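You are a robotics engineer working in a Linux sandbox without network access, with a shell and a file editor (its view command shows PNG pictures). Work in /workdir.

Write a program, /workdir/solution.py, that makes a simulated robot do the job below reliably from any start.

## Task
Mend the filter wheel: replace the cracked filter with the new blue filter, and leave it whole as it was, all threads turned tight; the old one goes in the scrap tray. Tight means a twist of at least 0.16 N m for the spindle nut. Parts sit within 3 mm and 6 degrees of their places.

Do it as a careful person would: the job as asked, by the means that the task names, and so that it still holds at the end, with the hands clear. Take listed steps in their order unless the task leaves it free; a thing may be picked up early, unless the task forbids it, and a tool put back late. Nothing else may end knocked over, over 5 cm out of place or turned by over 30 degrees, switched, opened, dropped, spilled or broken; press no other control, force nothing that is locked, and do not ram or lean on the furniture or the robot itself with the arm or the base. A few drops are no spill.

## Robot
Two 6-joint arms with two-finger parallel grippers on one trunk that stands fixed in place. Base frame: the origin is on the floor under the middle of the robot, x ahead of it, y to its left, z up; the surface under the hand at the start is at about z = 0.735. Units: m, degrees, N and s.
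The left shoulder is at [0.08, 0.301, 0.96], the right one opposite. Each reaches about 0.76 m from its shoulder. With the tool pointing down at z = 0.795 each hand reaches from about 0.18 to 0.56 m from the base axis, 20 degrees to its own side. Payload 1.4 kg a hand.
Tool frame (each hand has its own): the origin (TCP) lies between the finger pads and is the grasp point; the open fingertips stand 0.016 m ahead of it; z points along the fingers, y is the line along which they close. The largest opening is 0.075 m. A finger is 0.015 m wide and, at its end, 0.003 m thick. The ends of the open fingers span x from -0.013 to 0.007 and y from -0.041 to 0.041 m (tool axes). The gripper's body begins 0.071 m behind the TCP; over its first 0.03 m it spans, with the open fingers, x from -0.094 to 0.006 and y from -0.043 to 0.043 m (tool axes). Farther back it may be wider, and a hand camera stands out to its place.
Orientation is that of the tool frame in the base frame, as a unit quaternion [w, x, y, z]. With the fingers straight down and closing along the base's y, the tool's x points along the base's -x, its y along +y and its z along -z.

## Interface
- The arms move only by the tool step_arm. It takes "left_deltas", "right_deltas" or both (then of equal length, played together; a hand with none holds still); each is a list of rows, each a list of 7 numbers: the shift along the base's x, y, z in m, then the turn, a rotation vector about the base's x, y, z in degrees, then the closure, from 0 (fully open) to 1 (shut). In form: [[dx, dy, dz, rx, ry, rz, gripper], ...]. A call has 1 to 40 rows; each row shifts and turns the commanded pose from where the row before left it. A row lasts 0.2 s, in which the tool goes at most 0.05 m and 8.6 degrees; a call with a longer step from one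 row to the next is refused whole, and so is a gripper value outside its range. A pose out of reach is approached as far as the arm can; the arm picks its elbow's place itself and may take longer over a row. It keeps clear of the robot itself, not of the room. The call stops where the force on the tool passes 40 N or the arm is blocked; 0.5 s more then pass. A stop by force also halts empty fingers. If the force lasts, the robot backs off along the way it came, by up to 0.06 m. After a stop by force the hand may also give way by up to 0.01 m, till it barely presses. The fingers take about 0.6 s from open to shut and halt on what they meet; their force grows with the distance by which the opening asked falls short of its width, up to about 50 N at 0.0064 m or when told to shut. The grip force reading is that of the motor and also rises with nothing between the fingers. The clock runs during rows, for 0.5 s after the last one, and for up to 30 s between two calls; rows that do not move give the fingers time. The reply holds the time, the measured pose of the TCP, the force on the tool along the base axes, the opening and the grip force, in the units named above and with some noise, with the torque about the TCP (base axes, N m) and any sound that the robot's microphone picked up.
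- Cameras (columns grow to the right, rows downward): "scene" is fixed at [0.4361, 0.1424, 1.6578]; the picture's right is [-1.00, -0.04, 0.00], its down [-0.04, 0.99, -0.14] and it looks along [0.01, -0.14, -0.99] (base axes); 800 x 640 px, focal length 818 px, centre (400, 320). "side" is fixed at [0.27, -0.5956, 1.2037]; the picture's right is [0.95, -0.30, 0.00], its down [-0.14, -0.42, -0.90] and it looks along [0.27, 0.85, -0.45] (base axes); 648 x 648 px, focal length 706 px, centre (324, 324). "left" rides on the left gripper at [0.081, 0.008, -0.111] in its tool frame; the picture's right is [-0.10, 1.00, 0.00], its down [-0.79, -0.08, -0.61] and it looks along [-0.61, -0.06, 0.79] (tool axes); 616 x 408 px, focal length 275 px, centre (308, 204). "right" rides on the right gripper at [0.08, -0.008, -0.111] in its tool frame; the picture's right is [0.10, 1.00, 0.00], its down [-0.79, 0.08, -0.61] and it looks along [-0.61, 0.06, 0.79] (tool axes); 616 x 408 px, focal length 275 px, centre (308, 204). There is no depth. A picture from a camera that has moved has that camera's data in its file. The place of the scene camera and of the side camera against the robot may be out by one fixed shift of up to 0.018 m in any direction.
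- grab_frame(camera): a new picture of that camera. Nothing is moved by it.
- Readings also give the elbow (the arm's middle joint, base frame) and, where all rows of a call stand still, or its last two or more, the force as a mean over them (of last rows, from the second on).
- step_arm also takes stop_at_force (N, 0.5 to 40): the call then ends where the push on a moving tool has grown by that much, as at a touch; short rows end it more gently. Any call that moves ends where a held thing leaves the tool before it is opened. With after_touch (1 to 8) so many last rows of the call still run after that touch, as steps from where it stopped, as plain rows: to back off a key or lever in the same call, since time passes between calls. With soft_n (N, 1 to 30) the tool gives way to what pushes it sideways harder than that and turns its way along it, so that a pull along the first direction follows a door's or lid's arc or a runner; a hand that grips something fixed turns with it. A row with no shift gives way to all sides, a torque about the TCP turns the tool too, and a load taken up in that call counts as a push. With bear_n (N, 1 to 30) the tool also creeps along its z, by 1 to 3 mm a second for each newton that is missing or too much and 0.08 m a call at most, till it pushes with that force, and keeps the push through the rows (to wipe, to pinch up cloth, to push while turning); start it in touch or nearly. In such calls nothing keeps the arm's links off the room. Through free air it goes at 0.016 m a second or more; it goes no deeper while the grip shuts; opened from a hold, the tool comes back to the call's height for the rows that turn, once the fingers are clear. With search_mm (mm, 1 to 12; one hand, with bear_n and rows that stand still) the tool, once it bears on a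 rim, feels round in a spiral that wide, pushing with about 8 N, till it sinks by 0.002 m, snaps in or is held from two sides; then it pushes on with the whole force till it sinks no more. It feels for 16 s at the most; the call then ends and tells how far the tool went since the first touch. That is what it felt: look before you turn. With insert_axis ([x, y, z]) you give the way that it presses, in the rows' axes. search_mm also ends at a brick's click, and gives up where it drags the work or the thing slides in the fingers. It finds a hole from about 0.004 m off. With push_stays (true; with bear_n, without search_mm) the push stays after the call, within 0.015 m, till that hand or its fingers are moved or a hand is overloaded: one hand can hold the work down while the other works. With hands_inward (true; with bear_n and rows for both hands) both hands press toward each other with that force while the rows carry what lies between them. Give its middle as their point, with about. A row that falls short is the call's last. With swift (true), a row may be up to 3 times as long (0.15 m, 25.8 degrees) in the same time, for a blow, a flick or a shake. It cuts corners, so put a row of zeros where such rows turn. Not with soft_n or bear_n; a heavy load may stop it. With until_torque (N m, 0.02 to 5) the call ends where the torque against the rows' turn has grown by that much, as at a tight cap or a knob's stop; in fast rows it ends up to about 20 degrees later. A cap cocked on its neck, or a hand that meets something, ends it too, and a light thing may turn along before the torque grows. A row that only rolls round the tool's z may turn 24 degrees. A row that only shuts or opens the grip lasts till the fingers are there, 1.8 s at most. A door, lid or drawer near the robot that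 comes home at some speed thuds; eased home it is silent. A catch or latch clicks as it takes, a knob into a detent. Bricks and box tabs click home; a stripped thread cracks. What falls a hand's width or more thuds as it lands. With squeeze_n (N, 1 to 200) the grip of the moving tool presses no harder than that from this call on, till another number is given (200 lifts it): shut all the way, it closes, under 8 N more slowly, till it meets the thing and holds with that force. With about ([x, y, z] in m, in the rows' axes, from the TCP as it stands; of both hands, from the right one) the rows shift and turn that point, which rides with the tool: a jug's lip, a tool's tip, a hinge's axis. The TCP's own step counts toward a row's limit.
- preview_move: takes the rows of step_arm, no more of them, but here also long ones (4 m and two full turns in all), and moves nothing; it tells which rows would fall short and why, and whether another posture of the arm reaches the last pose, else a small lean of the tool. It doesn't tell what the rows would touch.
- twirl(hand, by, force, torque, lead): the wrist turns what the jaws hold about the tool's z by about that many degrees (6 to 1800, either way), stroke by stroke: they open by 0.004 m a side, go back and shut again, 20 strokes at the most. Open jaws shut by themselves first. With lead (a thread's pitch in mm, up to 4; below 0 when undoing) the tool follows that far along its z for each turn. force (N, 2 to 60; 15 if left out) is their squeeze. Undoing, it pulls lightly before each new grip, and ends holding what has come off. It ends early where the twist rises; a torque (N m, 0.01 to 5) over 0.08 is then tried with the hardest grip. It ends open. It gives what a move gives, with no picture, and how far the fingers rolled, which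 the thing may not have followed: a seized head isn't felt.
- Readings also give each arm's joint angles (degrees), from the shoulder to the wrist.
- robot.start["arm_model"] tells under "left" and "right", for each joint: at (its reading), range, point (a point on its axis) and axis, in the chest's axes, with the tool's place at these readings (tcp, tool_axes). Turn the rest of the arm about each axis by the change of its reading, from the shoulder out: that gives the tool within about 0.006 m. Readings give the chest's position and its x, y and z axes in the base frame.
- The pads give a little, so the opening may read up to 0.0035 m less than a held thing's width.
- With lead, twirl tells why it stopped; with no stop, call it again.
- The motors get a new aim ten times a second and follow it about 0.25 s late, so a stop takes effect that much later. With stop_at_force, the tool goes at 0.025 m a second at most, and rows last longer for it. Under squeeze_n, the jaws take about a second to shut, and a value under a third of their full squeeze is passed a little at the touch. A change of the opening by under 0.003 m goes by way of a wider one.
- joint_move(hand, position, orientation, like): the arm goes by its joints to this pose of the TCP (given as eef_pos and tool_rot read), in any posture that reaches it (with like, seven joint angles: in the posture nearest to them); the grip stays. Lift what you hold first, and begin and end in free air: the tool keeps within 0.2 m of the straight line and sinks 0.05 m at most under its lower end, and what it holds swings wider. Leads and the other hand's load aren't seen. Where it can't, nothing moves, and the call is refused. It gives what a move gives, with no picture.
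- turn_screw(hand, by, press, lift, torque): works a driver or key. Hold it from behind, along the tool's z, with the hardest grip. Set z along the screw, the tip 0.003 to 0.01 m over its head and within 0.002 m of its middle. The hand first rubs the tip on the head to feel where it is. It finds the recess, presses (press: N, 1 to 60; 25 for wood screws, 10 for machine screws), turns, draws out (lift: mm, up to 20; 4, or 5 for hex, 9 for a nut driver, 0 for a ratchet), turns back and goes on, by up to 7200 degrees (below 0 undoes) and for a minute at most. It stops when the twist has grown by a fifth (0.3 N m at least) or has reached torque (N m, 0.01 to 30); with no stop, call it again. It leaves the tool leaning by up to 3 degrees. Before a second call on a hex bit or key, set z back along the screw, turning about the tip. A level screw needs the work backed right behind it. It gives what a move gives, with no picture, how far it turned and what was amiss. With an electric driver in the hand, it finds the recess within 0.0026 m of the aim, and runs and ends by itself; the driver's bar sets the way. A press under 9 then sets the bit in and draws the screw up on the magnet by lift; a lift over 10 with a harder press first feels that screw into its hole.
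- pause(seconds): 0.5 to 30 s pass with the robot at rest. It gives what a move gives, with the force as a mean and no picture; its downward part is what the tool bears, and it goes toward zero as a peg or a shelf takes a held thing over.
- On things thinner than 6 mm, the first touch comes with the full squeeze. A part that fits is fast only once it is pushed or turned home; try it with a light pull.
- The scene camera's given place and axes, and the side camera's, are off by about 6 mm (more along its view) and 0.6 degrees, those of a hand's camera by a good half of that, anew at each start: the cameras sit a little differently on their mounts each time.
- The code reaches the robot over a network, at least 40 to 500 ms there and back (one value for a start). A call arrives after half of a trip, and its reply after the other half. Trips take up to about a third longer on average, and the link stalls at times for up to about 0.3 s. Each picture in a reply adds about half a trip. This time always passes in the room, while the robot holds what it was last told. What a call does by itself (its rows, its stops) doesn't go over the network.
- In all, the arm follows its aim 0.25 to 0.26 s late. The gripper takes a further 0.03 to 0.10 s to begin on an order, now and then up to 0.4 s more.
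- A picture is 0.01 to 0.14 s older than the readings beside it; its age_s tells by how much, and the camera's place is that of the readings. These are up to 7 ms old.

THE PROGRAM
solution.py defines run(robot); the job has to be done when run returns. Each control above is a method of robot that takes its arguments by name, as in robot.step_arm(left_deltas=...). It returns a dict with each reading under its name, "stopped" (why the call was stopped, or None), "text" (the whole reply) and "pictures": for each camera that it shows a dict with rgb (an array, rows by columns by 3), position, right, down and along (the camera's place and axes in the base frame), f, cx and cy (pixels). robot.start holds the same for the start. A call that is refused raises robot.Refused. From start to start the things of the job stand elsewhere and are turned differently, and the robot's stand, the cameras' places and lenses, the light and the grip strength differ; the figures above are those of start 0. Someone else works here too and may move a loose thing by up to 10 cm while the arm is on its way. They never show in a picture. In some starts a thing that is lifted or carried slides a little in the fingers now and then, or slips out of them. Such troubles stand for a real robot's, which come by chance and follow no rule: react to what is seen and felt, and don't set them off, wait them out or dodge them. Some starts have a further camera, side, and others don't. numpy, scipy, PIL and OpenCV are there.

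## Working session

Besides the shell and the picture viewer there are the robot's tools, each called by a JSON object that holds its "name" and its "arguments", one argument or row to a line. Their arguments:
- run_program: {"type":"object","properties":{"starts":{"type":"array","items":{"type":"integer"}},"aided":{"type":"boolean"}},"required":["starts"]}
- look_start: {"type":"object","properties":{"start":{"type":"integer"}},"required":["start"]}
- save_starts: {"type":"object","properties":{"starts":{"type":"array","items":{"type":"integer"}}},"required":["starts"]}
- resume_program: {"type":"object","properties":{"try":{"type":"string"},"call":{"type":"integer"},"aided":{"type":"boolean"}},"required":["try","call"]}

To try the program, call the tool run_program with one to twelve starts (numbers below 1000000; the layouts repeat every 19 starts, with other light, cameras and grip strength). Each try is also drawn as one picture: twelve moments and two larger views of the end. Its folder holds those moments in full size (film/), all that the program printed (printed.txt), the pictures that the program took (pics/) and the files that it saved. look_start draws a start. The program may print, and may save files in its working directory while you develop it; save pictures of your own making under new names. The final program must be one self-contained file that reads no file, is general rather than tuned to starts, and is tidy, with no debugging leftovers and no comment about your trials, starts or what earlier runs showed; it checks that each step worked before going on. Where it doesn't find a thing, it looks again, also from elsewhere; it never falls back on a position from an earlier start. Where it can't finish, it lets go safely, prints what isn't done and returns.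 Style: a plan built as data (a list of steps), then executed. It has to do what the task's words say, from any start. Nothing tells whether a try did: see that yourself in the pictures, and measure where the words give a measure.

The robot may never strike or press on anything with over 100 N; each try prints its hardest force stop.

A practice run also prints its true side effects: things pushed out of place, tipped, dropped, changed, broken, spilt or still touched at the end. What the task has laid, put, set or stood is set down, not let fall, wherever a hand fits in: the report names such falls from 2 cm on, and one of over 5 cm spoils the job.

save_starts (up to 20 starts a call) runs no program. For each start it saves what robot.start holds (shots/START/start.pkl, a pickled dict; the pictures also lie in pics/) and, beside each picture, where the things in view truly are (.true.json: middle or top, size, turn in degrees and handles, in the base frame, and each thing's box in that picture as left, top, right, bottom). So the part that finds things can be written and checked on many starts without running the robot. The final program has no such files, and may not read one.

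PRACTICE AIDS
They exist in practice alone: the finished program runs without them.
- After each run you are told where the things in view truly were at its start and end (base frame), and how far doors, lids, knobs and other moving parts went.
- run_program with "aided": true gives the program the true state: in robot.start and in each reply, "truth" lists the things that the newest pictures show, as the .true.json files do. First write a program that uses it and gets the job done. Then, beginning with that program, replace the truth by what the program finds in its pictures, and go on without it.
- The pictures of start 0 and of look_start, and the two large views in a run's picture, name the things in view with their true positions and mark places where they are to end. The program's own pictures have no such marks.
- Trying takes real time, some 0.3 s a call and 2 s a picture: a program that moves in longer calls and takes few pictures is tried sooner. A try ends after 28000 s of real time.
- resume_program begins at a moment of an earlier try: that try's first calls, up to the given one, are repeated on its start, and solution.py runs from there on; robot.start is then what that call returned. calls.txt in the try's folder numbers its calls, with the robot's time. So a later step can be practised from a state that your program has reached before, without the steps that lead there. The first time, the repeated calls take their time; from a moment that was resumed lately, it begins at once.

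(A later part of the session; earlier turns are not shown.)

```bash
cd /workdir; cat src/a_*.py src/b_*.py
```

```text
from dataclasses import dataclass
from functools import cached_property
from itertools import islice

import cv2
import numpy as np
from scipy.spatial.transform import Rotation

inv = np.linalg.inv
norm = np.linalg.norm
MM = 0.001
UP = np.array([0.0, 0.0, 1.0])
TABLE = 0.735
CELL = 0.01
GRID = np.mgrid[0.12:0.92:CELL, -0.56:0.68:CELL]
BENCH = np.c_[GRID.reshape(2, -1).T, np.full(GRID[0].size, TABLE)]


# ---------------------------------------------------------------- poses

def pose(rot=None, at=(0, 0, 0)):
    matrix = np.eye(4)
    if rot is not None:
        matrix[:3, :3] = rot
    matrix[:3, 3] = at
    return matrix


def turn(vector):
    """Rotation matrix of a rotation vector in degrees."""
    return Rotation.from_rotvec(np.array(vector, float), degrees=True).as_matrix()


def turn_of(rot):
    return Rotation.from_matrix(rot).as_rotvec(degrees=True)


def spun(degrees):
    return pose(turn(UP * degrees))


def shift(x=0.0, y=0.0, z=0.0):
    return pose(at=(x, y, z))


def raised(frame, height):
    return shift(z=height) @ frame


def levelled(frame, z):
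    """The same spot and heading, upright at height z."""
    return pose(turn(UP * heading(frame[:3, 0])), (*frame[:2, 3], z))


def between(start, end, count):
    """`count` evenly spaced poses that lead from `start` to `end`."""
    spin, way = turn_of(end[:3, :3] @ start[:3, :3].T), end[:3, 3] - start[:3, 3]
    return [pose(turn(spin * share) @ start[:3, :3], start[:3, 3] + way * share)
            for share in np.arange(1, count + 1) / count]


def apart(one, other):
    """Level distance between two poses."""
    return norm(one[:2, 3] - other[:2, 3])


def angle_between(one, other):
    return norm(turn_of(one[:3, :3] @ other[:3, :3].T))


def tilt_of(frame):
    return np.degrees(np.arccos(np.clip(frame[2, 2], -1, 1)))


def carry(frame, points):
    return np.asarray(points) @ frame[:3, :3].T + frame[:3, 3]


def heading(vector):
    return np.degrees(np.arctan2(vector[1], vector[0]))


def wrap(degrees, period=360.0):
    return (degrees + period / 2) % period - period / 2


def unit(vectors):
    return vectors / np.maximum(norm(vectors, axis=-1, keepdims=True), 1e-12)


def tool_turn(yaw, lean):
    """Fingers down, leaning out by `lean` towards the heading `yaw`."""
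    return turn(UP * yaw) @ turn([0, -lean, 0]) @ np.diag([-1.0, 1.0, -1.0])




def yaw_of(tool):
    return heading(np.cross(tool[:3, 1], UP))
# ---------------------------------------------------------------- pictures

class View:
    """A picture with its camera; `fingers` masks what the hand itself hides."""

    def __init__(self, picture, camera=None):
        axes = np.array([picture["right"], picture["down"], picture["along"]]).T
        self.given = pose(Rotation.from_matrix(axes).as_matrix(), picture["position"])
        self.camera = self.given if camera is None else camera
        self.rgb = np.asarray(picture["rgb"])
        self.image = cv2.GaussianBlur(self.rgb.astype(np.float32), (0, 0), 0.6)
        self.focal = picture["f"]
        self.centre = np.array([picture["cx"], picture["cy"]]) - 0.5
        self.fingers = np.zeros(self.rgb.shape[:2], np.uint8)

    @property
    def eye(self):
        return self.camera[:3, 3]

    def project(self, points):
        local = (np.asarray(points) - self.eye) @ self.camera[:3, :3]
        return local[..., :2] / np.maximum(local[..., 2:], 1e-3) * self.focal + self.centre

    def normals(self, points, tangents):
        along = unit(self.project(points + 1e-4 * tangents) - self.project(points))
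        return np.stack([along[..., 1], -along[..., 0]], -1)

    def shows(self, pixels, margin=4):
        size = np.array(self.rgb.shape[1::-1])
        inside = ((pixels > margin) & (pixels < size - 1 - margin)).all(-1)
        index = np.clip(pixels, 0, size - 1).astype(int)
        return inside & (self.fingers[index[..., 1], index[..., 0]] == 0)

    def sample(self, pixels, image=None, fast=False):
        pixels = np.asarray(pixels, np.float32)
        flat = pixels.reshape(-1, pixels.shape[-2], 2)
        image = self.image if image is None else image
        values = cv2.remap(image, flat[..., 0], flat[..., 1], cv2.INTER_LINEAR if fast else cv2.INTER_CUBIC,
                           borderMode=cv2.BORDER_REPLICATE)
        return values.reshape(pixels.shape[:-1] + image.shape[2:])

    @cached_property
    def table(self):
        """Mask of the bare table top: the largest smooth, colourless region."""
        level = np.log(cv2.GaussianBlur(self.image, (0, 0), 1.0) + 8)
        slope = np.hypot(cv2.Sobel(level, -1, 1, 0), cv2.Sobel(level, -1, 0, 1)).max(2) / 8
        smooth = (slope < 0.016) & (self.fingers == 0) & (np.ptp(level, axis=2) < 0.45)
        smooth = cv2.morphologyEx(smooth.astype(np.uint8), cv2.MORPH_OPEN, np.ones((3, 3), np.uint8))
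        count, labels = cv2.connectedComponents(smooth, connectivity=4)
        pixels = self.project(BENCH)
        column, row = pixels[self.shows(pixels)].astype(int).T
        votes = np.bincount(labels[row, column], minlength=count + 1)
        votes[0] = 0
        return (labels == votes.argmax()) & (votes.max() > 0)

    @cached_property
    def colours(self):
        """Hue (degrees), saturation and brightness, with the table as the white."""
        white = np.median(self.image[self.table if self.table.sum() > 500 else self.fingers == 0], axis=0)
        return cv2.cvtColor(self.image / np.maximum(white, 1), cv2.COLOR_RGB2HSV)

    def coverage(self, mask, centres, radius):
        """Which share of a level circle about each centre the mask covers."""
        pixels = self.project(centres[:, None] + circle(radius, 0, spacing=radius)[0])
        return (self.sample(pixels, mask.astype(np.float32), fast=True) * self.shows(pixels)).mean(1)

    def edges(self, pixels, normals, reach):
        """Offset and strength of the best edge within `reach` pixels along each normal."""
        steps = np.arange(-reach - 1, reach + 1.01, 0.5)
        across = np.c_[-normals[:, 1], normals[:, 0]][:, None]
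        line = pixels[:, None] + steps[None, :, None] * normals[:, None]
        profile = sum(self.sample(line + side * across) for side in (-0.7, 0, 0.7)) / 3
        slope = norm(profile[:, 2:] - profile[:, :-2], axis=2)
        steps = steps[1:-1]
        inner = slope[:, 1:-1]
        peaks = (inner >= slope[:, :-2]) & (inner >= slope[:, 2:])
        merit = peaks * inner * np.exp(-0.5 * (steps[1:-1] / (0.8 * reach)) ** 2)
        rows, best = np.arange(len(pixels)), merit.argmax(1) + 1
        before, peak, after = (slope[rows, best + k] for k in (-1, 0, 1))
        offset = steps[best] + 0.25 * (before - after) / np.minimum(before - 2 * peak + after, -1e-6)
        return offset, peak * (merit.max(1) > 0)


NEAR, FAR, BACK = 1, -1, -2


def circle(radius, z, only=0, at=(0.0, 0.0), spacing=2.0 * MM):
    """Points, tangents and sides of a level edge; `only` keeps its NEAR or FAR half, or its BACK third."""
    count = int(np.clip(2 * np.pi * radius / spacing, 14, 110))
    angle = np.arange(count) * 2 * np.pi / count
    cos, sin = np.cos(angle), np.sin(angle)
    return (np.c_[at[0] + radius * cos, at[1] + radius * sin, np.full(count, z)],
            np.c_[-sin, cos, np.zeros(count)], np.full(count, only))


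def segment(start, end, count, only=0):
    start, end = np.array(start, float), np.array(end, float)
    share = (np.arange(count)[:, None] + 0.5) / count
    return start + share * (end - start), np.tile(unit(end - start), (count, 1)), np.full(count, only)


def joined(pieces):
    return tuple(np.concatenate(part) for part in zip(*pieces))


def hidden(points, eye, drums, slack=0.6 * MM):
    """Which points lie behind upright drums (x, y, radius, foot, top) as seen from `eye`."""
    ray = eye - points
    rise = np.where(abs(ray[:, 2]) < 1e-6, 1e-6, ray[:, 2])
    result = np.zeros(len(points), bool)
    for x, y, radius, foot, top in drums:
        enter = np.clip((foot + abs(slack) / 2 - points[:, 2]) / rise, 0, 1)
        leave = np.clip((top - slack - points[:, 2]) / rise, 0, 1)
        off = points[:, :2] - (x, y)
        nearest = np.clip(-(off * ray[:, :2]).sum(1) / ((ray[:, :2] ** 2).sum(1) + 1e-12), enter, leave)
        result |= (leave > enter) & (norm(off + nearest[:, None] * ray[:, :2], axis=1) < radius - slack)
    return result


class Shape:
    """A rigid thing: its edges, the drums that hide edges, drums whose flanks show, and
    further drums that only count as obstacles."""

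    def __init__(self, edges, drums, flanks=(), walls=()):
        self.edges, self.drums, self.flanks, self.walls = map(list, (edges, drums, flanks, walls))
        self.solids = np.array(self.drums + self.flanks + self.walls)

    def __add__(self, other):
        return Shape(self.edges + other.edges, self.drums + other.drums,
                     self.flanks + other.flanks, self.walls + other.walls)

    def contour(self, eye):
        """All edge points and tangents, and which of them face an eye in the shape's frame."""
        pieces = list(self.edges)
        for x, y, radius, foot, top in self.flanks:
            distance = norm(eye[:2] - (x, y))
            if distance > 1.5 * radius:
                for side in (-1, 1):
                    angle = np.arctan2(eye[1] - y, eye[0] - x) + side * np.arccos(radius / distance)
                    u, v = x + radius * np.cos(angle), y + radius * np.sin(angle)
                    pieces.append(segment((u, v, foot), (u, v, top), max(2, int((top - foot) / (2.6 * MM)))))
        points, tangents, only = joined(pieces)
        towards = (np.cross(tangents, UP) * unit((eye - points) * (1, 1, 0))).sum(1)
        facing = only * towards >= 1.3 * (only == BACK)
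        return points, tangents, facing & ~hidden(points, eye, self.drums)

    def seen(self, view, place, others=()):
        points, tangents, seen = self.contour(carry(inv(place), view.eye))
        placed = carry(place, points)
        seen &= view.shows(view.project(placed))
        for shape, where in others:
            back = inv(where)
            seen &= ~hidden(carry(back, placed), carry(back, view.eye), shape.drums, -1.5 * MM)
        return points, tangents, seen

    def outline(self, view, place, others=()):
        """The edge points, with tangents, that the view shows of the thing at `place`."""
        points, tangents, seen = self.seen(view, place, others)
        return points[seen], tangents[seen]


@dataclass
class Fit:
    """A place found in a picture, the share and the number of outline points that matched,
    and the covariance of three turns and three shifts in the shape's axes."""
    place: np.ndarray
    share: float
    count: int
    doubt: np.ndarray


def nudged(place, change):
    return place @ pose(turn(change[:3]), change[3:])


def track(view, shape, guess, spread, others=(), reaches=(6, 5, 4, 3, 2, 2), start=None, yaw=None):
    """Fit a shape's edges to a picture. `spread` is the prior about `guess`: three turns
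    (degrees) and three shifts (m), in the shape's own axes or in those of the heading `yaw`."""
    axes = np.kron(np.eye(2), np.eye(3) if yaw is None else guess[:3, :3].T @ turn(UP * yaw))
    prior = axes @ np.diag(np.array(spread, float) ** -2) @ axes.T
    relative = np.eye(4) if start is None else inv(guess) @ start
    change = np.r_[turn_of(relative[:3, :3]), relative[:3, 3]]
    probes = np.diag([1e-3] * 3 + [1e-6] * 3)
    for reach in reaches:
        place = nudged(guess, change)
        points, tangents = shape.outline(view, place, others)
        if len(points) < 10:
            return Fit(guess, 0.0, 0, inv(prior))
        pixels = view.project(carry(place, points))
        normals = view.normals(carry(place, points), tangents @ place[:3, :3].T)
        offset, strength = view.edges(pixels, normals, reach)
        found = pixels + offset[:, None] * normals
        trust = np.clip((strength - 3) / 12, 0, 1)

        def misfit(trial):
            return ((view.project(carry(nudged(guess, trial), points)) - found) * normals).sum(1)

        base = misfit(change)
        slopes = np.array([(misfit(change + probe) - base) / probe.sum() for probe in probes]).T
        step = np.zeros(6)
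        for _ in range(6):
            error = base + slopes @ step
            weight = trust / (1 + (error / (0.2 * reach)) ** 2) / 0.4 ** 2
            normal = slopes.T @ (weight[:, None] * slopes) + prior
            step = -np.linalg.solve(normal, slopes.T @ (weight * base) + prior @ change)
        change = change + step
    matched = (abs(base + slopes @ step) < 0.6) & (strength > 5)
    return Fit(nudged(guess, change), matched.mean(), int(matched.sum()), inv(normal))


def comb(view, shape, guess, span, yaws=(0,), others=()):
    """Slide and spin a shape about a guess: its best place for each yaw, the likeliest first."""
    pitch = 1.4 * norm(view.eye - guess[:3, 3]) / view.focal
    line = np.arange(-span, span + 1e-9, max(pitch, span / 22))
    grid = np.array([(x, y, 0) for x in line for y in line])
    found = []
    for yaw in yaws:
        place = guess @ spun(yaw)
        points, tangents = shape.outline(view, place, others)
        if len(points) < 15:
            continue
        thin = slice(None, None, 1 + len(points) // 120)
        points, tangents = carry(place, points[thin]), tangents[thin] @ place[:3, :3].T
        pixels, out = view.project(points + grid[:, None]), 1.3 * view.normals(points, tangents)
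        step = norm(view.sample(pixels + out, fast=True) - view.sample(pixels - out, fast=True), axis=-1)
        score = (step / (step + 12) * view.shows(pixels)).mean(1)
        found.append((score.max(), pose(at=grid[score.argmax()]) @ place))
    return [place for _, place in sorted(found, key=lambda pair: -pair[0])]


# ---------------------------------------------------------------- the hand in its own picture

MOUNT = {"left": pose(turn([-28.488, -31.356, 91.734]), (0.0805, 0.0080, -0.1107)),
         "right": pose(turn([-30.596, -27.718, 81.108]), (0.0805, -0.0078, -0.1106))}
FINGER = MM * np.array([[-41.9, 1.8, -27.0], [-7.6, -0.3, 11.5], [5.8, 0.2, 16.45],
                        [7.05, 2.7, 16.15], [7.2, 7.5, -11.9], [7.4, 21.7, -46.0]])
WRIST = np.array([-0.044, 0, -0.1663])
LENS = np.array([0.081, 0, -0.111])
FULL_OPENING = 0.0752


def finger_corners(side, opening):
    return (FINGER + (0, opening / 2, 0)) * (1, side, 1)


def finger_edges(opening):
    """Outline points of both fingers in the tool's frame; normals point off the finger."""
    pieces = []
    for side in (-1, 1):
        corners = finger_corners(side, opening)
        for k, count in enumerate((16, 6, 2, 12, 16)):
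            points, tangents, _ = segment(corners[k], corners[k + 1], count)
            pieces.append((points, side * tangents))
    return joined(pieces)


def finger_skin():
    """Points all over one shut finger, about 3 mm apart."""
    corners = np.vstack([FINGER, MM * np.array([[-85, 2, -60], [7, 0, -60], [-60, 15, -60]])])
    shares = np.array([(a, b, 40 - a - b) for a in range(41) for b in range(41 - a)]) / 40
    faces = ((1, 2, 3), (1, 3, 4), (0, 1, 4), (0, 4, 5), (0, 5, 8), (0, 6, 8), (0, 1, 2), (0, 2, 7), (0, 6, 7))
    points = np.vstack([FINGER] + [shares @ corners[list(face)] for face in faces])
    return points[np.unique(np.floor(points / (3.5 * MM)), axis=0, return_index=True)[1]]


SKIN = finger_skin()


def hand_points(opening):
    """Points on the fingers, the camera with its stalk, and the wrist, in the tool's frame."""
    cube = np.mgrid[-1:2, -1:2, -1:2].reshape(3, -1).T
    return np.vstack([(SKIN + (0, opening / 2, 0)) * (1, side, 1) for side in (-1, 1)]
                     + [LENS + cube * (0.011, 0.019, 0.011), np.linspace(LENS, LENS * UP, 8),
                        WRIST + 0.04 * unit(cube)])


def mask_fingers(view, tool, opening):
    height, width = view.fingers.shape
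    lowest = height
    for side in (-1, 1):
        corners = view.project(carry(tool, finger_corners(side, opening)))
        lowest = min(lowest, corners[0, 1] - 3)
        feet = [(corners[-1, 0] + side * 70, corners[-1, 1] + 60), (corners[0, 0], height)]
        cv2.fillPoly(view.fingers, [np.int32(np.round(np.vstack([corners, feet])))], 1)
    view.fingers[int(lowest):, width // 6:-width // 8] = 1
    view.fingers = cv2.dilate(view.fingers, np.ones((5, 5), np.uint8))


def find_mount(side, shots):
    """The camera's true place on the hand, from (picture, opening) pairs; None if unclear."""
    nominal = MOUNT[side]
    views = [(View(picture, nominal), *finger_edges(opening)) for picture, opening in shots]
    grid = np.mgrid[-10:10.1:1.25, -10:10.1:1.25, -10:10.1:1.25].reshape(3, -1).T * MM
    contrast = 0
    for view, points, tangents in views:
        grey = cv2.GaussianBlur(view.image.mean(2), (0, 0), 1.5)
        pixels, out = view.project(points - grid[:, None]), 2 * view.normals(points, tangents)
        step = view.sample(pixels + out, grey) - view.sample(pixels - out, grey)
        contrast = contrast + np.clip(step, -20, 60).sum(1)
    change = np.r_[0, 0, 0, grid[contrast.argmax()]]
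    spread = np.array([0.25] * 3 + [2.5 * MM] * 3)
    probes = np.diag([1e-3] * 3 + [1e-6] * 3)

    def mounted(trial):
        return pose(turn(trial[:3]) @ nominal[:3, :3], nominal[:3, 3] + trial[3:])

    def pixels_at(trial):
        for view, _, _ in views:
            view.camera = mounted(trial)
        return [view.project(points) for view, points, _ in views]

    for reach in (4, 3, 2, 2, 2):
        pixels = pixels_at(change)
        normals = [view.normals(points, tangents) for view, points, tangents in views]
        found = [view.edges(p, n, reach) for (view, _, _), p, n in zip(views, pixels, normals)]
        offset, strength = (np.concatenate(part) for part in zip(*found))
        pixels, normals = np.vstack(pixels), np.vstack(normals)
        slopes = np.array([((np.vstack(pixels_at(change + probe)) - pixels) * normals).sum(1) / probe.sum()
                           for probe in probes]).T
        step = np.zeros(6)
        for _ in range(6):
            weight = (strength > 10) / (1 + ((slopes @ step - offset) / (0.15 * reach)) ** 2) / 0.3 ** 2
            normal = slopes.T @ (weight[:, None] * slopes) + np.diag(spread ** -2.0)
            step = np.linalg.solve(normal, slopes.T @ (weight * offset) - change / spread ** 2)
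        change = change + step
    matched = (abs(slopes @ step - offset) < 0.6) & (strength > 10)
    return mounted(change) if matched.mean() > 0.55 else None
```

```bash
cd /workdir; cat src/c_*.py src/d_*.py src/e_*.py
```

```text
# ---------------------------------------------------------------- reach

ARM_FOOT = {"left": np.array([0.06, 0.3, 0.96]), "right": np.array([0.06, -0.3, 0.96])}
UPPER_ARM, FOREARM, FOREARM_KINK = 0.264, 0.2523, 13.76


def joint_slack(side, tool):
    """Degrees left to the nearest joint limit at this tool pose; negative out of reach."""
    wrist = carry(tool, WRIST) - ARM_FOOT[side]
    out = unit(wrist * (1, 1, 0))
    across = np.cross(UP, out)
    fingers = tool[:3, 2]
    link = unit(fingers - (fingers @ across) * across)
    reach = wrist - 0.074 * link - 0.02 * out
    span = norm(reach)
    if span >= UPPER_ARM + FOREARM:
        return -1000 * (span - UPPER_ARM - FOREARM) - 10
    elbow = np.arccos((span ** 2 - UPPER_ARM ** 2 - FOREARM ** 2) / (2 * UPPER_ARM * FOREARM))
    shoulder = (np.arctan2(reach @ out, reach[2])
                - np.arctan2(FOREARM * np.sin(elbow), UPPER_ARM + FOREARM * np.cos(elbow)))
    pitch = np.degrees(np.arctan2(link @ out, link[2]) - shoulder - elbow) - FOREARM_KINK
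    roll = np.degrees(np.arccos(np.clip(tool[:3, 0] @ np.cross(across, link), -1, 1)))
    return min(88 - abs(wrap(pitch)), 118 - roll, (np.degrees(elbow) - 10) / 2, 161 - np.degrees(elbow))


def joint_lines(side, tool):
    """A point on each joint's axis, and that axis, from the shoulder to the wrist."""
    foot, fingers = ARM_FOOT[side], tool[:3, 2]
    wrist = carry(tool, WRIST)
    out = unit((wrist - foot) * (1, 1, 0))
    across = np.cross(UP, out)
    link = unit(fingers - (fingers @ across) * across)
    shoulder, knuckle = foot + 0.02 * out, wrist - 0.074 * link
    span = min(norm(knuckle - shoulder), UPPER_ARM + FOREARM - 1e-6)
    line = unit(knuckle - shoulder)
    along = (span ** 2 + UPPER_ARM ** 2 - FOREARM ** 2) / (2 * span)
    elbow = shoulder + along * line + np.sqrt(UPPER_ARM ** 2 - along ** 2) * np.cross(line, across)
    return [(foot, UP), (shoulder, across), (elbow, across), (knuckle, across),
            (wrist, np.cross(across, link)), (wrist, fingers)]


class Calibration:
    """Where the tool truly is, given its reading: joint offsets and sag, fitted to
    sightings of the module, plus what the newest sighting left unexplained."""

    NOISE = np.array([0.15] * 3 + [0.7 * MM] * 3)

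    def __init__(self, side):
        self.side = side
        self.sightings = []
        self.weights = np.zeros(self.effects(pose(tool_turn(0, 0), ARM_FOOT[side] + (0.3, 0, 0))).shape[1])
        self.rest = np.zeros(6)

    def effects(self, reading):
        at, mass = reading[:3, 3], carry(reading, (-0.04, 0, -0.12))
        lines = joint_lines(self.side, reading)
        screws = [np.r_[axis, np.radians(np.cross(axis, at - point))] for point, axis in lines]
        sags = [4 * screw * (np.cross(UP, mass - point) @ axis)
                for screw, (point, axis) in zip(screws[1:5], lines[1:5])]
        shifts = [np.r_[0, 0, 0, axis] for axis in np.diag([20, 20, 8]) * MM]
        mount = [np.r_[0, 0, 0, 0.4 * MM * axis] for axis in reading[:3, :3].T]
        return np.array([2.5 * screw for screw in screws] + sags + shifts + mount).T

    def learn(self, reading, truth, doubt):
        """Take in a sighting; `doubt` is its covariance, as turns and shifts of the tool."""
        error = np.r_[turn_of(truth[:3, :3] @ reading[:3, :3].T), truth[:3, 3] - reading[:3, 3]]
        effects, noise = self.effects(reading), np.diag(self.NOISE ** 2)
        scale = inv(np.linalg.cholesky(noise + doubt))
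        self.sightings.append((reading[:3, 3], reading[:3, 2], scale @ effects, scale @ error))
        alike = [sum(norm(at - a) < 0.02 and norm(way - w) < 0.1 for a, w, _, _ in self.sightings)
                 for at, way, _, _ in self.sightings]
        rows = np.vstack([s[2] / np.sqrt(n) for s, n in zip(self.sightings, alike)])
        values = np.concatenate([s[3] / np.sqrt(n) for s, n in zip(self.sightings, alike)])
        self.weights = np.linalg.solve(rows.T @ rows + np.eye(rows.shape[1]), rows.T @ values)
        self.rest = noise @ np.linalg.solve(noise + doubt, error - effects @ self.weights)

    def truth(self, reading):
        error = self.effects(reading) @ self.weights + self.rest
        return pose(turn(error[:3]) @ reading[:3, :3], reading[:3, 3] + error[3:])

    def reading(self, truth):
        reading = truth
        for _ in range(4):
            reading = reading @ inv(self.truth(reading)) @ truth
        return reading




# ---------------------------------------------------------------- shapes of the parts
# Each shape stands on its own origin; sizes are in millimetres.

def rim(radius, z, only=0, at=(0, 0), spacing=2.0):
    return circle(radius * MM, z * MM, only, np.multiply(at, MM), spacing * MM)


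def drum(radius, foot, top, at=(0, 0)):
    return tuple(MM * np.array([*at, radius, foot, top]))


def oblong(half_x, half_y, z, only, cut=0.0):
    """The four edges of a level rectangle, each `cut` short of the corners."""
    corners = MM * np.array([(half_x * x, half_y * y, z) for x, y in CORNERS])
    return [segment(a + unit(b - a) * cut * MM, b - unit(b - a) * cut * MM, 30, only)
            for a, b in zip(np.roll(corners, 1, 0), corners)]


def fence(half_x, half_y, radius, top):
    """A row of drums along a rectangle."""
    return [drum(radius, 0, top, point[:2] / MM) for point in joined(oblong(half_x, half_y, 0, 0))[0]]


def ring_shape(z=0.0, at=(0, 0), spacing=2.0):
    return Shape([rim(15.65, z, NEAR, at, spacing), rim(15.75, z + 13, FAR, at, spacing),
                  rim(12.4, z + 17, BACK, at, spacing)],
                 [drum(15.75, z, z + 13, at), drum(12.9, z + 13, z + 17.4, at)],
                 [drum(15.75, z + 1, z + 12, at)])


def open_module(vacant):
    """The module without its cover, and without the filter and ring of one slot."""
    collars = [drum(13.5, 32, 36, at) for at in SLOTS]
    wheel = PLATE + Shape([rim(9.75, 55.4)], [drum(9.7, 32, 55.4), drum(3, 55.4, 103)] + collars,
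                          walls=[drum(6, 55.4, 103)])
    return sum((ring_shape(43, at, 2.5) for slot, at in enumerate(SLOTS) if slot != vacant), wheel)


PITCH, THREAD = 1 * MM, 6 * MM
CORNERS = [(-1, -1), (1, -1), (1, 1), (-1, 1)]
SLOTS = [45 * turn(UP * angle)[:2, 0] for angle in range(30, 360, 60)]
PLATE = Shape(oblong(79.8, 79.8, 20.5, FAR) + oblong(79.25, 79.25, 1.9, NEAR) + [rim(66, 31.5)]
              + [rim(3.8, 23.4, 0, (69.07 * x, 69.07 * y)) for x, y in CORNERS],
              [drum(66, 26, 31.5)], walls=fence(70, 70, 10, 23))
SHUT_MODULE = PLATE + Shape([rim(64.05, 59.9, FAR)] + [rim(13.37, 60, 0, at, 3) for at in SLOTS],
                            [drum(64, 55, 59.9), drum(19.5, 60, 76), drum(23, 76, 90), drum(14, 90, 115)]
                            + [drum(17, 32, 56, at) for at in SLOTS])
NUT = Shape([rim(12.1, 18.3, spacing=1.5), rim(13.05, 7.3, NEAR, spacing=1.5), rim(3.4, 18.3)],
            [drum(12.1, 7, 18.3)], [drum(13.2, 8, 16)])
PULLEY = Shape([rim(22.2, 14), rim(22.25, 0.3, NEAR), rim(3.5, 14)], [drum(22.2, 0.3, 14)],
               [drum(22.6, 1, 13)])
COVER = Shape([rim(64, 4), rim(19, 19.75), rim(18.85, 4, NEAR), rim(3.6, 20)]
              + [rim(13.37, 4, 0, at, 2.5) for at in SLOTS],
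              [drum(18.85, 4, 19.75), drum(64, 0, 4)], [drum(18.85, 5, 19)])
RING = ring_shape()
FILTER = Shape([rim(11.8, 0, NEAR, spacing=1.5), rim(12.05, 17.2, FAR, spacing=1.5),
                rim(10.9, 18, NEAR, spacing=1.5)], [drum(12, 0, 17.2)], [drum(12.2, 1, 14)])
TRAY = Shape(oblong(55, 41.2, 25, FAR, 8) + oblong(54, 41.2, 1, NEAR, 8), [], walls=fence(53, 39, 2.5, 25))


# ---------------------------------------------------------------- the things, and finding them

@dataclass
class Berth:
    """A pose that rides on a base: the module, the tray, a hand, or the table (None)."""
    base: object
    local: np.ndarray

    @property
    def place(self):
        return self.local if self.base is None else self.base.place @ self.local


@dataclass
class Grip:
    """How a part is held: the fingertips' height over its foot, the opening on the way to it,
    the width that it reads (all mm), and the squeeze (N)."""
    tips: float
    opening: float
    width: float
    squeeze: float


@dataclass(eq=False)
class Thing:
    """Sizes in mm. `period`: the turn after which it looks the same again, 0 if it is round.
    `seat`: its height in the module. `lead_in`: how far over the seat it meets its guide.
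    `glass`: the least and the most colour that its glass shows."""
    name: str
    shape: Shape
    radius: float
    height: float
    tint: object
    period: float = 0
    grip: Grip = None
    seat: float = 0
    lead_in: float = 0
    glass: tuple = None
    at: Berth = None
    lost: bool = True

    def __post_init__(self):
        self.body = self.shape

    @property
    def place(self):
        return self.at.place

    @property
    def base(self):
        return self.at and self.at.base

    def put_at(self, place, base=None):
        self.at = Berth(base, place if base is None else inv(base.place) @ place)
        self.lost = False

    def mask(self, view):
        return self.tint(*np.moveaxis(view.colours, 2, 0)) & ~view.table


def coloured(wanted, tolerance):
    return lambda hue, saturation, value: (abs(wrap(hue - wanted)) < tolerance) & (saturation > 0.28)


def shaded(darkest, brightest):
    return lambda hue, saturation, value: ((darkest < value) & (value < brightest)
                                           & (saturation * value < 0.25))


def make_things():
    blue, filter_grip = coloured(220, 25), Grip(8.5, 34, 23.6, 24)
    things = [
        Thing("module", SHUT_MODULE, 88, 62, shaded(0, 9), 180),
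        Thing("scrap tray", TRAY, 48, 25, coloured(0, 14), 180),
        Thing("new filter", FILTER, 12.5, 18, blue, 0, filter_grip, 32, 5, (0.2, 1)),
        Thing("cracked filter", FILTER, 12.5, 18, blue, 0, filter_grip, 32, 5, (0, 0.3)),
        Thing("baffle ring", RING, 16, 17, shaded(0, 0.45), 0, Grip(3, 40, 30.6, 24), 43, 7),
        Thing("wheel cover", COVER, 64, 20, shaded(0.3, 9), 60, Grip(7, 55, 36.7, 25), 56, 47),
        Thing("belt pulley", PULLEY, 22.5, 14, coloured(24, 14), 0, Grip(3.5, 62, 43.0, 24), 76, 27),
        Thing("spindle nut", NUT, 13, 18, shaded(0.35, 9), 0, Grip(3, 40, 24.7, 30), 96, 7)]
    return {thing.name: thing for thing in things}


def tint_share(view, thing, feet):
    """How much of the thing's colour shows where it would stand, for each of these feet."""
    mask = thing.mask(view)
    return np.mean([view.coverage(mask, feet + UP * high * thing.height * MM, wide * thing.radius * MM)
                    for wide, high in ((0.4, 0.5), (0.9, 0.15), (0.8, 0.9))], 0)


def looks_like(view, thing, place):
    """Whether the thing's colours show at this place. Glass, which may glare, is judged only in a new place."""
    anew = thing.glass and (thing.at is None or apart(place, thing.place) > 0.02)
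    glass = glass_colour(view, carry(place, UP * thing.height * MM)) if anew else None
    return (tint_share(view, thing, place[None, :3, 3])[0] > 0.25
            and (glass is None or thing.glass[0] <= glass <= thing.glass[1]))


def likely_spots(view, thing, count=4):
    """Spots with the thing's colour on them and bare table round them, the likeliest first."""
    radius = thing.radius * MM
    around = view.coverage(view.table, BENCH, 1.4 * radius + 0.02)
    score = tint_share(view, thing, BENCH) * np.minimum(around + 0.5, 2.5 * around).clip(0, 1)
    for _ in range(count):
        if score.max() < 0.25:
            return
        near = norm(BENCH - BENCH[score.argmax()], axis=1) < 1.5 * radius + CELL
        yield np.average(BENCH[near], 0, np.maximum(score[near] - 0.8 * score.max(), 0))
        score[near] = 0


def find_near(view, shape, place, spread, others):
    """Fit a shape that is a few millimetres from `place` at most; None if it is not there."""
    fits = [track(view, shape, place, spread, others, (4, 3, 2, 2), start)
            for start in comb(view, shape, place, 6 * MM, others=others) + [place]]
    best = max(fits, key=lambda fit: fit.share)
    return best if best.share > 0.55 and best.count > 30 else None


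def search(view, thing, spread, others=(), accept=lambda fit: True):
    """Fit a thing that stands on the table: near its last place first, then anywhere."""
    def guesses():
        span, half = 0.011 + 0.3 * thing.radius * MM, thing.period / 2
        facing = np.eye(4)
        if thing.at:
            facing = levelled(thing.place, TABLE if thing.lost else thing.place[2, 3])
            yield 0.72, facing
            for place in comb(view, thing.shape, facing, span, (0, -4, 4) if half else (0,), others):
                yield 0.5 if thing.grip and not thing.lost else 0.62, place
        for spot in likely_spots(view, thing):
            yaws = np.arange(-half, half, 4) if half else (0,)
            for place in comb(view, thing.shape, pose(facing[:3, :3], spot), span, yaws, others)[:4]:
                yield 0.62, place

    for least, guess in guesses():
        fit = track(view, thing.shape, guess, spread, others)
        for enough, height in ((0.8, spread[5]), (least, spread[5] + 3 * MM)):
            if 0.35 < fit.share <= enough:
                fit = track(view, thing.shape, guess, (*spread[:5], height), others, (8, 6, 5, 4, 3, 2, 2), fit.place)
        if fit.share > least and fit.count > 12 + thing.radius and accept(fit) and looks_like(view, thing, fit.place):
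            return fit
    return None


def glass_colour(view, centre):
    """Strength of the colour seen through a small level disc; None if the picture lacks it."""
    pixels = view.project(centre + np.vstack([circle(radius * MM, 0)[0] for radius in (1.5, 3, 4)]))
    if not view.shows(pixels).all():
        return None
    hue, saturation, _ = view.sample(pixels[None], view.colours, fast=True)[0].T
    return abs((saturation * np.exp(1j * np.radians(hue))).mean())
```

```bash
cd /workdir; cat src/f_*.py src/g_*.py
```

```text
# ---------------------------------------------------------------- cameras and arms

class Mishap(Exception):
    """A step went wrong in a way that another attempt may mend."""


class FixedCamera:
    def __init__(self, robot, name):
        self.robot, self.name, self.camera = robot, name, None

    @property
    def aligned(self):
        return self.camera is not None

    def faces(self, view, place):
        return True

    def look(self):
        return View(self.robot.grab_frame(camera=self.name)["pictures"][self.name], self.camera)

    def align(self, view, fit, place):
        self.camera = view.camera = place @ inv(fit.place) @ view.camera


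class Arm:
    """One arm with its hand and camera. All poses are true ones, not readings."""

    def __init__(self, robot, side):
        self.robot, self.side = robot, side
        self.calibration = Calibration(side)
        self.mount = None
        self.closure = 0.0
        self.load = None
        self.home = pose(tool_turn(0, 0), (0.27, 0.42 if side == "left" else -0.42, 0.98))
        self.note(robot.start)

    def note(self, reply):
        w, x, y, z = reply[self.side + "_tool_rot"]
        self.reading = pose(Rotation.from_quat([x, y, z, w]).as_matrix(), reply[self.side + "_eef_pos"])
        self.opening = reply[self.side + "_grip_width"]
        self.twist = reply[self.side + "_wrist_torque"][2]
        self.stopped = reply.get("stopped")

    @property
    def place(self):
        return self.calibration.truth(self.reading)

    @property
    def aligned(self):
        return len(self.calibration.sightings) >= 3

    def slack(self, tool):
        return joint_slack(self.side, tool @ inv(self.calibration.truth(tool)) @ tool)

    def within_reach(self, tool):
        """This pose, leaning further out if the arm needs that to get there."""
        across = np.cross(unit((tool[:3, 3] - ARM_FOOT[self.side]) * (1, 1, 0)), UP)
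        options = (pose(turn(across * more) @ tool[:3, :3], tool[:3, 3]) for more in range(0, 45, 3))
        return next((option for option in options if self.slack(option) > 4), tool)

    def send(self, rows, **options):
        rows = [[float(value) for value in (*row, self.closure)] for row in rows]
        self.note(self.robot.step_arm(**{self.side + "_deltas": rows}, **options))
        if self.load and self.opening < (self.load.grip.width - 7) * MM:
            part, self.load = self.load, None
            part.put_at(part.place)
            part.lost = True
            raise Mishap(f"the {part.name} slipped out of the fingers")

    def follow(self, poses, **options):
        """Change the command by as much as these poses differ from one to the next."""
        readings = [self.calibration.reading(place) for place in poses]
        self.send([(*(b[:3, 3] - a[:3, 3]), *turn_of(b[:3, :3] @ a[:3, :3].T))
                   for a, b in zip(readings, readings[1:])], **options)

    def move(self, goal, pace=0.025, **options):
        """Go straight to a pose, `pace` metres a row."""
        start = self.place
        rows = max(norm(goal[:3, 3] - start[:3, 3]) / pace, angle_between(goal, start) / 7)
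        self.follow([start] + between(start, goal, min(int(rows) + 1, 40)), **options)
        if self.stopped:
            raise Mishap(f"the {self.side} arm was stopped: {self.stopped}")

    def circle(self, axis, degrees, pitch=0.0, pace=7.5, **options):
        """Turn about an upright axis, `pace` degrees a row, following a thread of this pitch."""
        start = self.place
        self.follow([raised(axis @ spun(angle) @ inv(axis) @ start, pitch * angle / 360)
                     for angle in np.linspace(0, degrees, 1 + int(np.ceil(abs(degrees) / pace)))], **options)

    def feel(self, distance, stride=2 * MM, limit=2.2 * MM):
        """Go straight up (or down, if negative) in short strides, as long as the hand keeps up.
        Takes back what it fell behind by, and tells whether it got all the way."""
        count = int(np.ceil(abs(distance) / stride))
        stride, aim, lag = distance / count, self.place, 0.0
        for _ in range(count):
            before = self.place[2, 3]
            self.follow([aim, raised(aim, stride)])
            aim = raised(aim, stride)
            lag = max(0.0, 0.9 * lag + abs(stride) - np.sign(stride) * (self.place[2, 3] - before))
            if lag > limit or self.stopped:
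                self.follow([aim, raised(aim, -np.sign(stride) * lag)])
                return False
        return True

    def jiggle(self, axis, press=2.5 * MM, sway=2.4 * MM):
        """Press down lightly while swaying and twisting about an axis; tells whether the hand sank."""
        start = self.place
        path = [pose(at=turn(UP * angle / 8) @ (sway * np.sin(np.radians(angle)), 0, -press))
                @ axis @ spun(2.5 * np.sin(np.radians(angle / 2))) @ inv(axis) @ start
                for angle in np.linspace(0, 1440, 39)]
        self.follow([start] + path)
        sunk = start[2, 3] - self.place[2, 3]
        self.follow([start, raised(start, max(0, press - sunk))])
        return sunk > 0.55 * press

    def jaws(self, opening, **options):
        self.closure = float(np.clip(1 - opening / FULL_OPENING, 0, 1))
        self.send([np.zeros(6)], **options)

    def picture(self):
        return self.robot.grab_frame(camera=self.side)["pictures"][self.side]

    def find_camera(self):
        """Learn how the camera sits on the hand, from the fingers in its picture."""
        shots = []
        for opening in (0.03, 0.075):
            self.jaws(opening)
            shots.append((self.picture(), self.opening))
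        self.mount = find_mount(self.side, shots)
        return self.mount is not None

    def faces(self, view, place):
        """Whether a place is seen well: from close by, or from high up and not at the picture's margin."""
        central = abs(view.project(place[:3, 3] + 0.03 * UP) - view.centre) < (125, 170)
        return apart(self.place, place) < 0.07 or central.all() and self.place[2, 3] > TABLE + 0.14

    def look(self):
        view = View(self.picture(), self.place @ self.mount)
        mask_fingers(view, self.place, self.opening)
        return view

    def align(self, view, fit, place):
        """Learn from a landmark that stands at `place` but was seen as `fit`."""
        spread = np.kron(np.eye(2), place[:3, :3])
        spread[3:, :3] = np.radians(np.cross(place[:3, :3].T, self.place[:3, 3] - place[:3, 3]).T)
        self.calibration.learn(self.reading, place @ inv(fit.place) @ self.place, 2 * spread @ fit.doubt @ spread.T)
        view.camera = self.place @ self.mount


# ---------------------------------------------------------------- what is where

# How far a fit may stray from its guess: three turns (degrees), three shifts (m).
ANY_WAY = (4, 4, 4, 20 * MM, 20 * MM, 20 * MM)
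EXPECTED = (0.4, 0.4, 0.4, 3 * MM, 3 * MM, 1.5 * MM)
ON_TABLE = (0.5, 0.5, 5, 10 * MM, 10 * MM, 1 * MM)
ON_AXIS = (0.7, 0.7, 2, 0.4 * MM, 0.4 * MM, 2 * MM)
JUST_GRIPPED = (0.3, 0.4, 2, 1.5 * MM, 1.5 * MM, 1 * MM)
STEADY = (0.2, 0.2, 0.5, 0.4 * MM, 0.4 * MM, 0.3 * MM)
SLID = (0.3, 3, 2, 3 * MM, 0.7 * MM, 3 * MM)

CLUTTER_HEIGHT = 0.045
CLASH, TOLERABLE = 100, 250


class Scene:
    """The things and the bare table, kept up to date from pictures. The module is the landmark
    by which every camera is set right."""

    def __init__(self):
        self.things = make_things()
        self.module, self.tray = self.things["module"], self.things["scrap tray"]
        self.bare = np.zeros(len(BENCH), bool)
        self.slot = None

    def seat_of(self, part):
        spot = SLOTS[self.slot] if part.seat < self.things["wheel cover"].seat else (0, 0)
        return Berth(self.module, shift(*np.multiply((*spot, part.seat), MM)))

    def assume_whole(self, slot):
        self.slot, self.module.body = slot, open_module(slot)
        for part in self.things.values():
            if part.grip and part.name != "new filter":
                part.put_at(self.seat_of(part).place, self.module)
        nut = self.things["spindle nut"]
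        nut.put_at(raised(nut.place, -THREAD), self.module)

    def others(self, thing):
        return [other for other in self.things.values() if other is not thing and not other.lost]

    def screens(self, thing):
        """What may hide a thing's edges."""
        return [(other.body, other.place) for other in self.others(thing)]

    def sight_module(self, view, aligned):
        """Fit the module. Where the camera is known well, its fixed parts alone count."""
        module, screens = self.module, self.screens(self.module)
        expected = aligned and not module.lost
        if expected and (fit := find_near(view, module.body, module.place, EXPECTED, screens)):
            return fit
        shut = self.slot is None or self.things["wheel cover"].base is module
        module.shape = SHUT_MODULE if shut else module.body
        fit = search(view, module, ANY_WAY, () if shut else screens)
        if fit and (module.lost or aligned and apart(fit.place, module.place) > 0.015):
            module.put_at(levelled(fit.place, TABLE))
        elif fit and expected:
            return find_near(view, module.body, fit.place, ANY_WAY, screens)
        return fit

    def observe(self, camera):
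        """A new picture. If the module shows in it, it sets the camera right (`view.sure`)."""
        view, fit = camera.look(), None
        if self.module.lost or camera.faces(view, self.module.place):
            fit = self.sight_module(view, camera.aligned)
        if fit:
            camera.align(view, fit, self.module.place)
        view.sure = fit is not None
        return view

    def map_table(self, view):
        self.bare |= view.coverage(view.table, BENCH, 2 * MM) > 0.9

    def locate(self, view, thing):
        """Bring a thing's place up to date; tells whether the picture shows it."""
        if not thing.lost:
            return (self.locate_seated if thing.base is self.module else self.locate_loose)(view, thing)
        return bool(thing.grip and thing.at) and self.locate_seated(view, thing) or self.locate_loose(view, thing)

    def locate_seated(self, view, part):
        guesses, seat = [part.place], self.seat_of(part).place
        if part.lost:
            upright = pose(levelled(part.place, 0)[:3, :3], seat[:3, 3])
            guesses = [raised(upright, height * MM) for height in (0, -4, 4, part.lead_in)]
        fits = [(track(view, part.shape, guess, ON_AXIS, self.screens(part)), guess) for guess in guesses]
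        fit, guess = max(fits, key=lambda pair: pair[0].share)
        clear = fit.share > (0.65 if part.lost else 0.5)
        likely = fit.share > 0.3 and looks_like(view, part, fit.place)
        shows = clear and likely and view.sure if part.lost else clear or likely
        if shows and clear and view.sure:
            part.put_at(raised(guess, fit.place[2, 3] - guess[2, 3]), self.module)
        return shows

    def locate_loose(self, view, thing):
        def unclaimed(fit):
            return all(apart(fit.place, other.place) > 0.8 * other.radius * MM for other in self.others(thing)
                       if not isinstance(other.base, Arm) and self.tray not in (thing, other, thing.base)
                       or other is self.module)

        fit = search(view, thing, ON_TABLE, self.screens(thing), unclaimed)
        if fit:
            place, ray = fit.place, fit.place[:3, 3] - view.eye
            if thing is self.tray or norm(ray) > 0.25:
                place = pose(at=ray * (TABLE - place[2, 3]) / ray[2]) @ place
            binned = thing.grip and not self.tray.lost and in_tray(self.tray.place, place)
            thing.put_at(levelled(place, place[2, 3]), self.tray if binned else None)
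        return fit is not None

    def room(self, ignoring=None):
        """For each cell of the table, the distance to the nearest thing or unseen place."""
        bare = np.pad(self.bare.reshape(GRID.shape[1:]).astype(np.uint8), 1)
        room = CELL * cv2.distanceTransform(bare, cv2.DIST_L2, 5)[1:-1, 1:-1].ravel() + 0.015
        for thing in self.others(ignoring):
            if not isinstance(thing.base, Arm):
                outer = (1.3 if thing.period == 180 else 1) * thing.radius * MM
                room = np.minimum(room, norm(BENCH[:, :2] - thing.place[:2, 3], axis=1) - outer)
        return room

    def obstacles(self, ignoring=None):
        """Drums (x, y, radius, top) of the known things, and of whatever else is on the table."""
        known, unknown = [], ~self.bare
        for thing in self.things.values():
            if thing.lost or isinstance(thing.base, Arm):
                continue
            unknown &= norm(BENCH[:, :2] - thing.place[:2, 3], axis=1) > 1.3 * thing.radius * MM + 0.025
            if thing is not ignoring:
                solids = thing.body.solids
                tops = carry(thing.place, solids[:, [0, 1, 4]])
                known.append(np.c_[tops[:, :2], solids[:, 2], tops[:, 2]])
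        rest = BENCH[unknown]
        return np.vstack(known), np.c_[rest[:, :2], np.full(len(rest), 0.003), rest[:, 2] + CLUTTER_HEIGHT]


def in_tray(tray, place):
    return (abs((inv(tray) @ place)[:2, 3]) < (0.05, 0.037)).all()


def gaps(points, drums, within=0.03):
    """How near the points come to each of the drums that are close at all."""
    points = points[points[:, 2] < drums[:, 3].max(initial=0) + within]
    if not len(points):
        return np.zeros(0)
    margin = drums[:, 2:3] + within
    drums = drums[((drums[:, :2] > points[:, :2].min(0) - margin)
                   & (drums[:, :2] < points[:, :2].max(0) + margin)).all(1)]
    level = norm(points[:, None, :2] - drums[:, :2], axis=2) - drums[:, 2]
    return np.maximum(level, points[:, None, 2] - drums[:, 3]).min(0)


def grasp(part, place, yaw, lean):
    """The tool pose that holds an upright part standing at `place`."""
    rot = tool_turn(yaw, lean)
    ahead = np.clip((lean - 28) / 5, -4, 2.5)
    tips = place[:3, 3] + turn(UP * yaw) @ (ahead * MM, 0, part.grip.tips * MM)
    return pose(rot, tips - rot @ (FINGER[2] * (1, 0, 1)))


def awkwardness(arm, tool, part, obstacles, headroom):
    """What speaks against working at this pose: little reach left, and things close by."""
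    slack = min(arm.slack(tool), arm.slack(raised(tool, headroom)) + 3)
    if slack < 0 or abs(yaw_of(tool)) > 90 or carry(tool, [WRIST, LENS])[:, 0].min() < 0.185:
        return np.inf
    points = carry(tool, np.vstack([hand_points(gap * MM) for gap in (part.grip.opening, part.grip.width)]))
    known, unknown = (gaps(points, drums) for drums in obstacles)
    clash = max(5 - slack, -0.5 - known.min(initial=1) / MM)
    crowding = (np.clip(1 - np.sort(known)[:6] / 0.012, 0, 1) ** 2).sum()
    crowding += 4 * np.clip(1 - unknown.min(initial=1) / 0.012, 0, 1)
    aside = abs(wrap(yaw_of(tool) - heading(tool[:3, 3] - ARM_FOOT[arm.side])))
    return (CLASH + 40 * clash if clash > 0 else 0) + 2 * crowding + max(0, 14 - slack) / 4 + (aside / 70) ** 2
```

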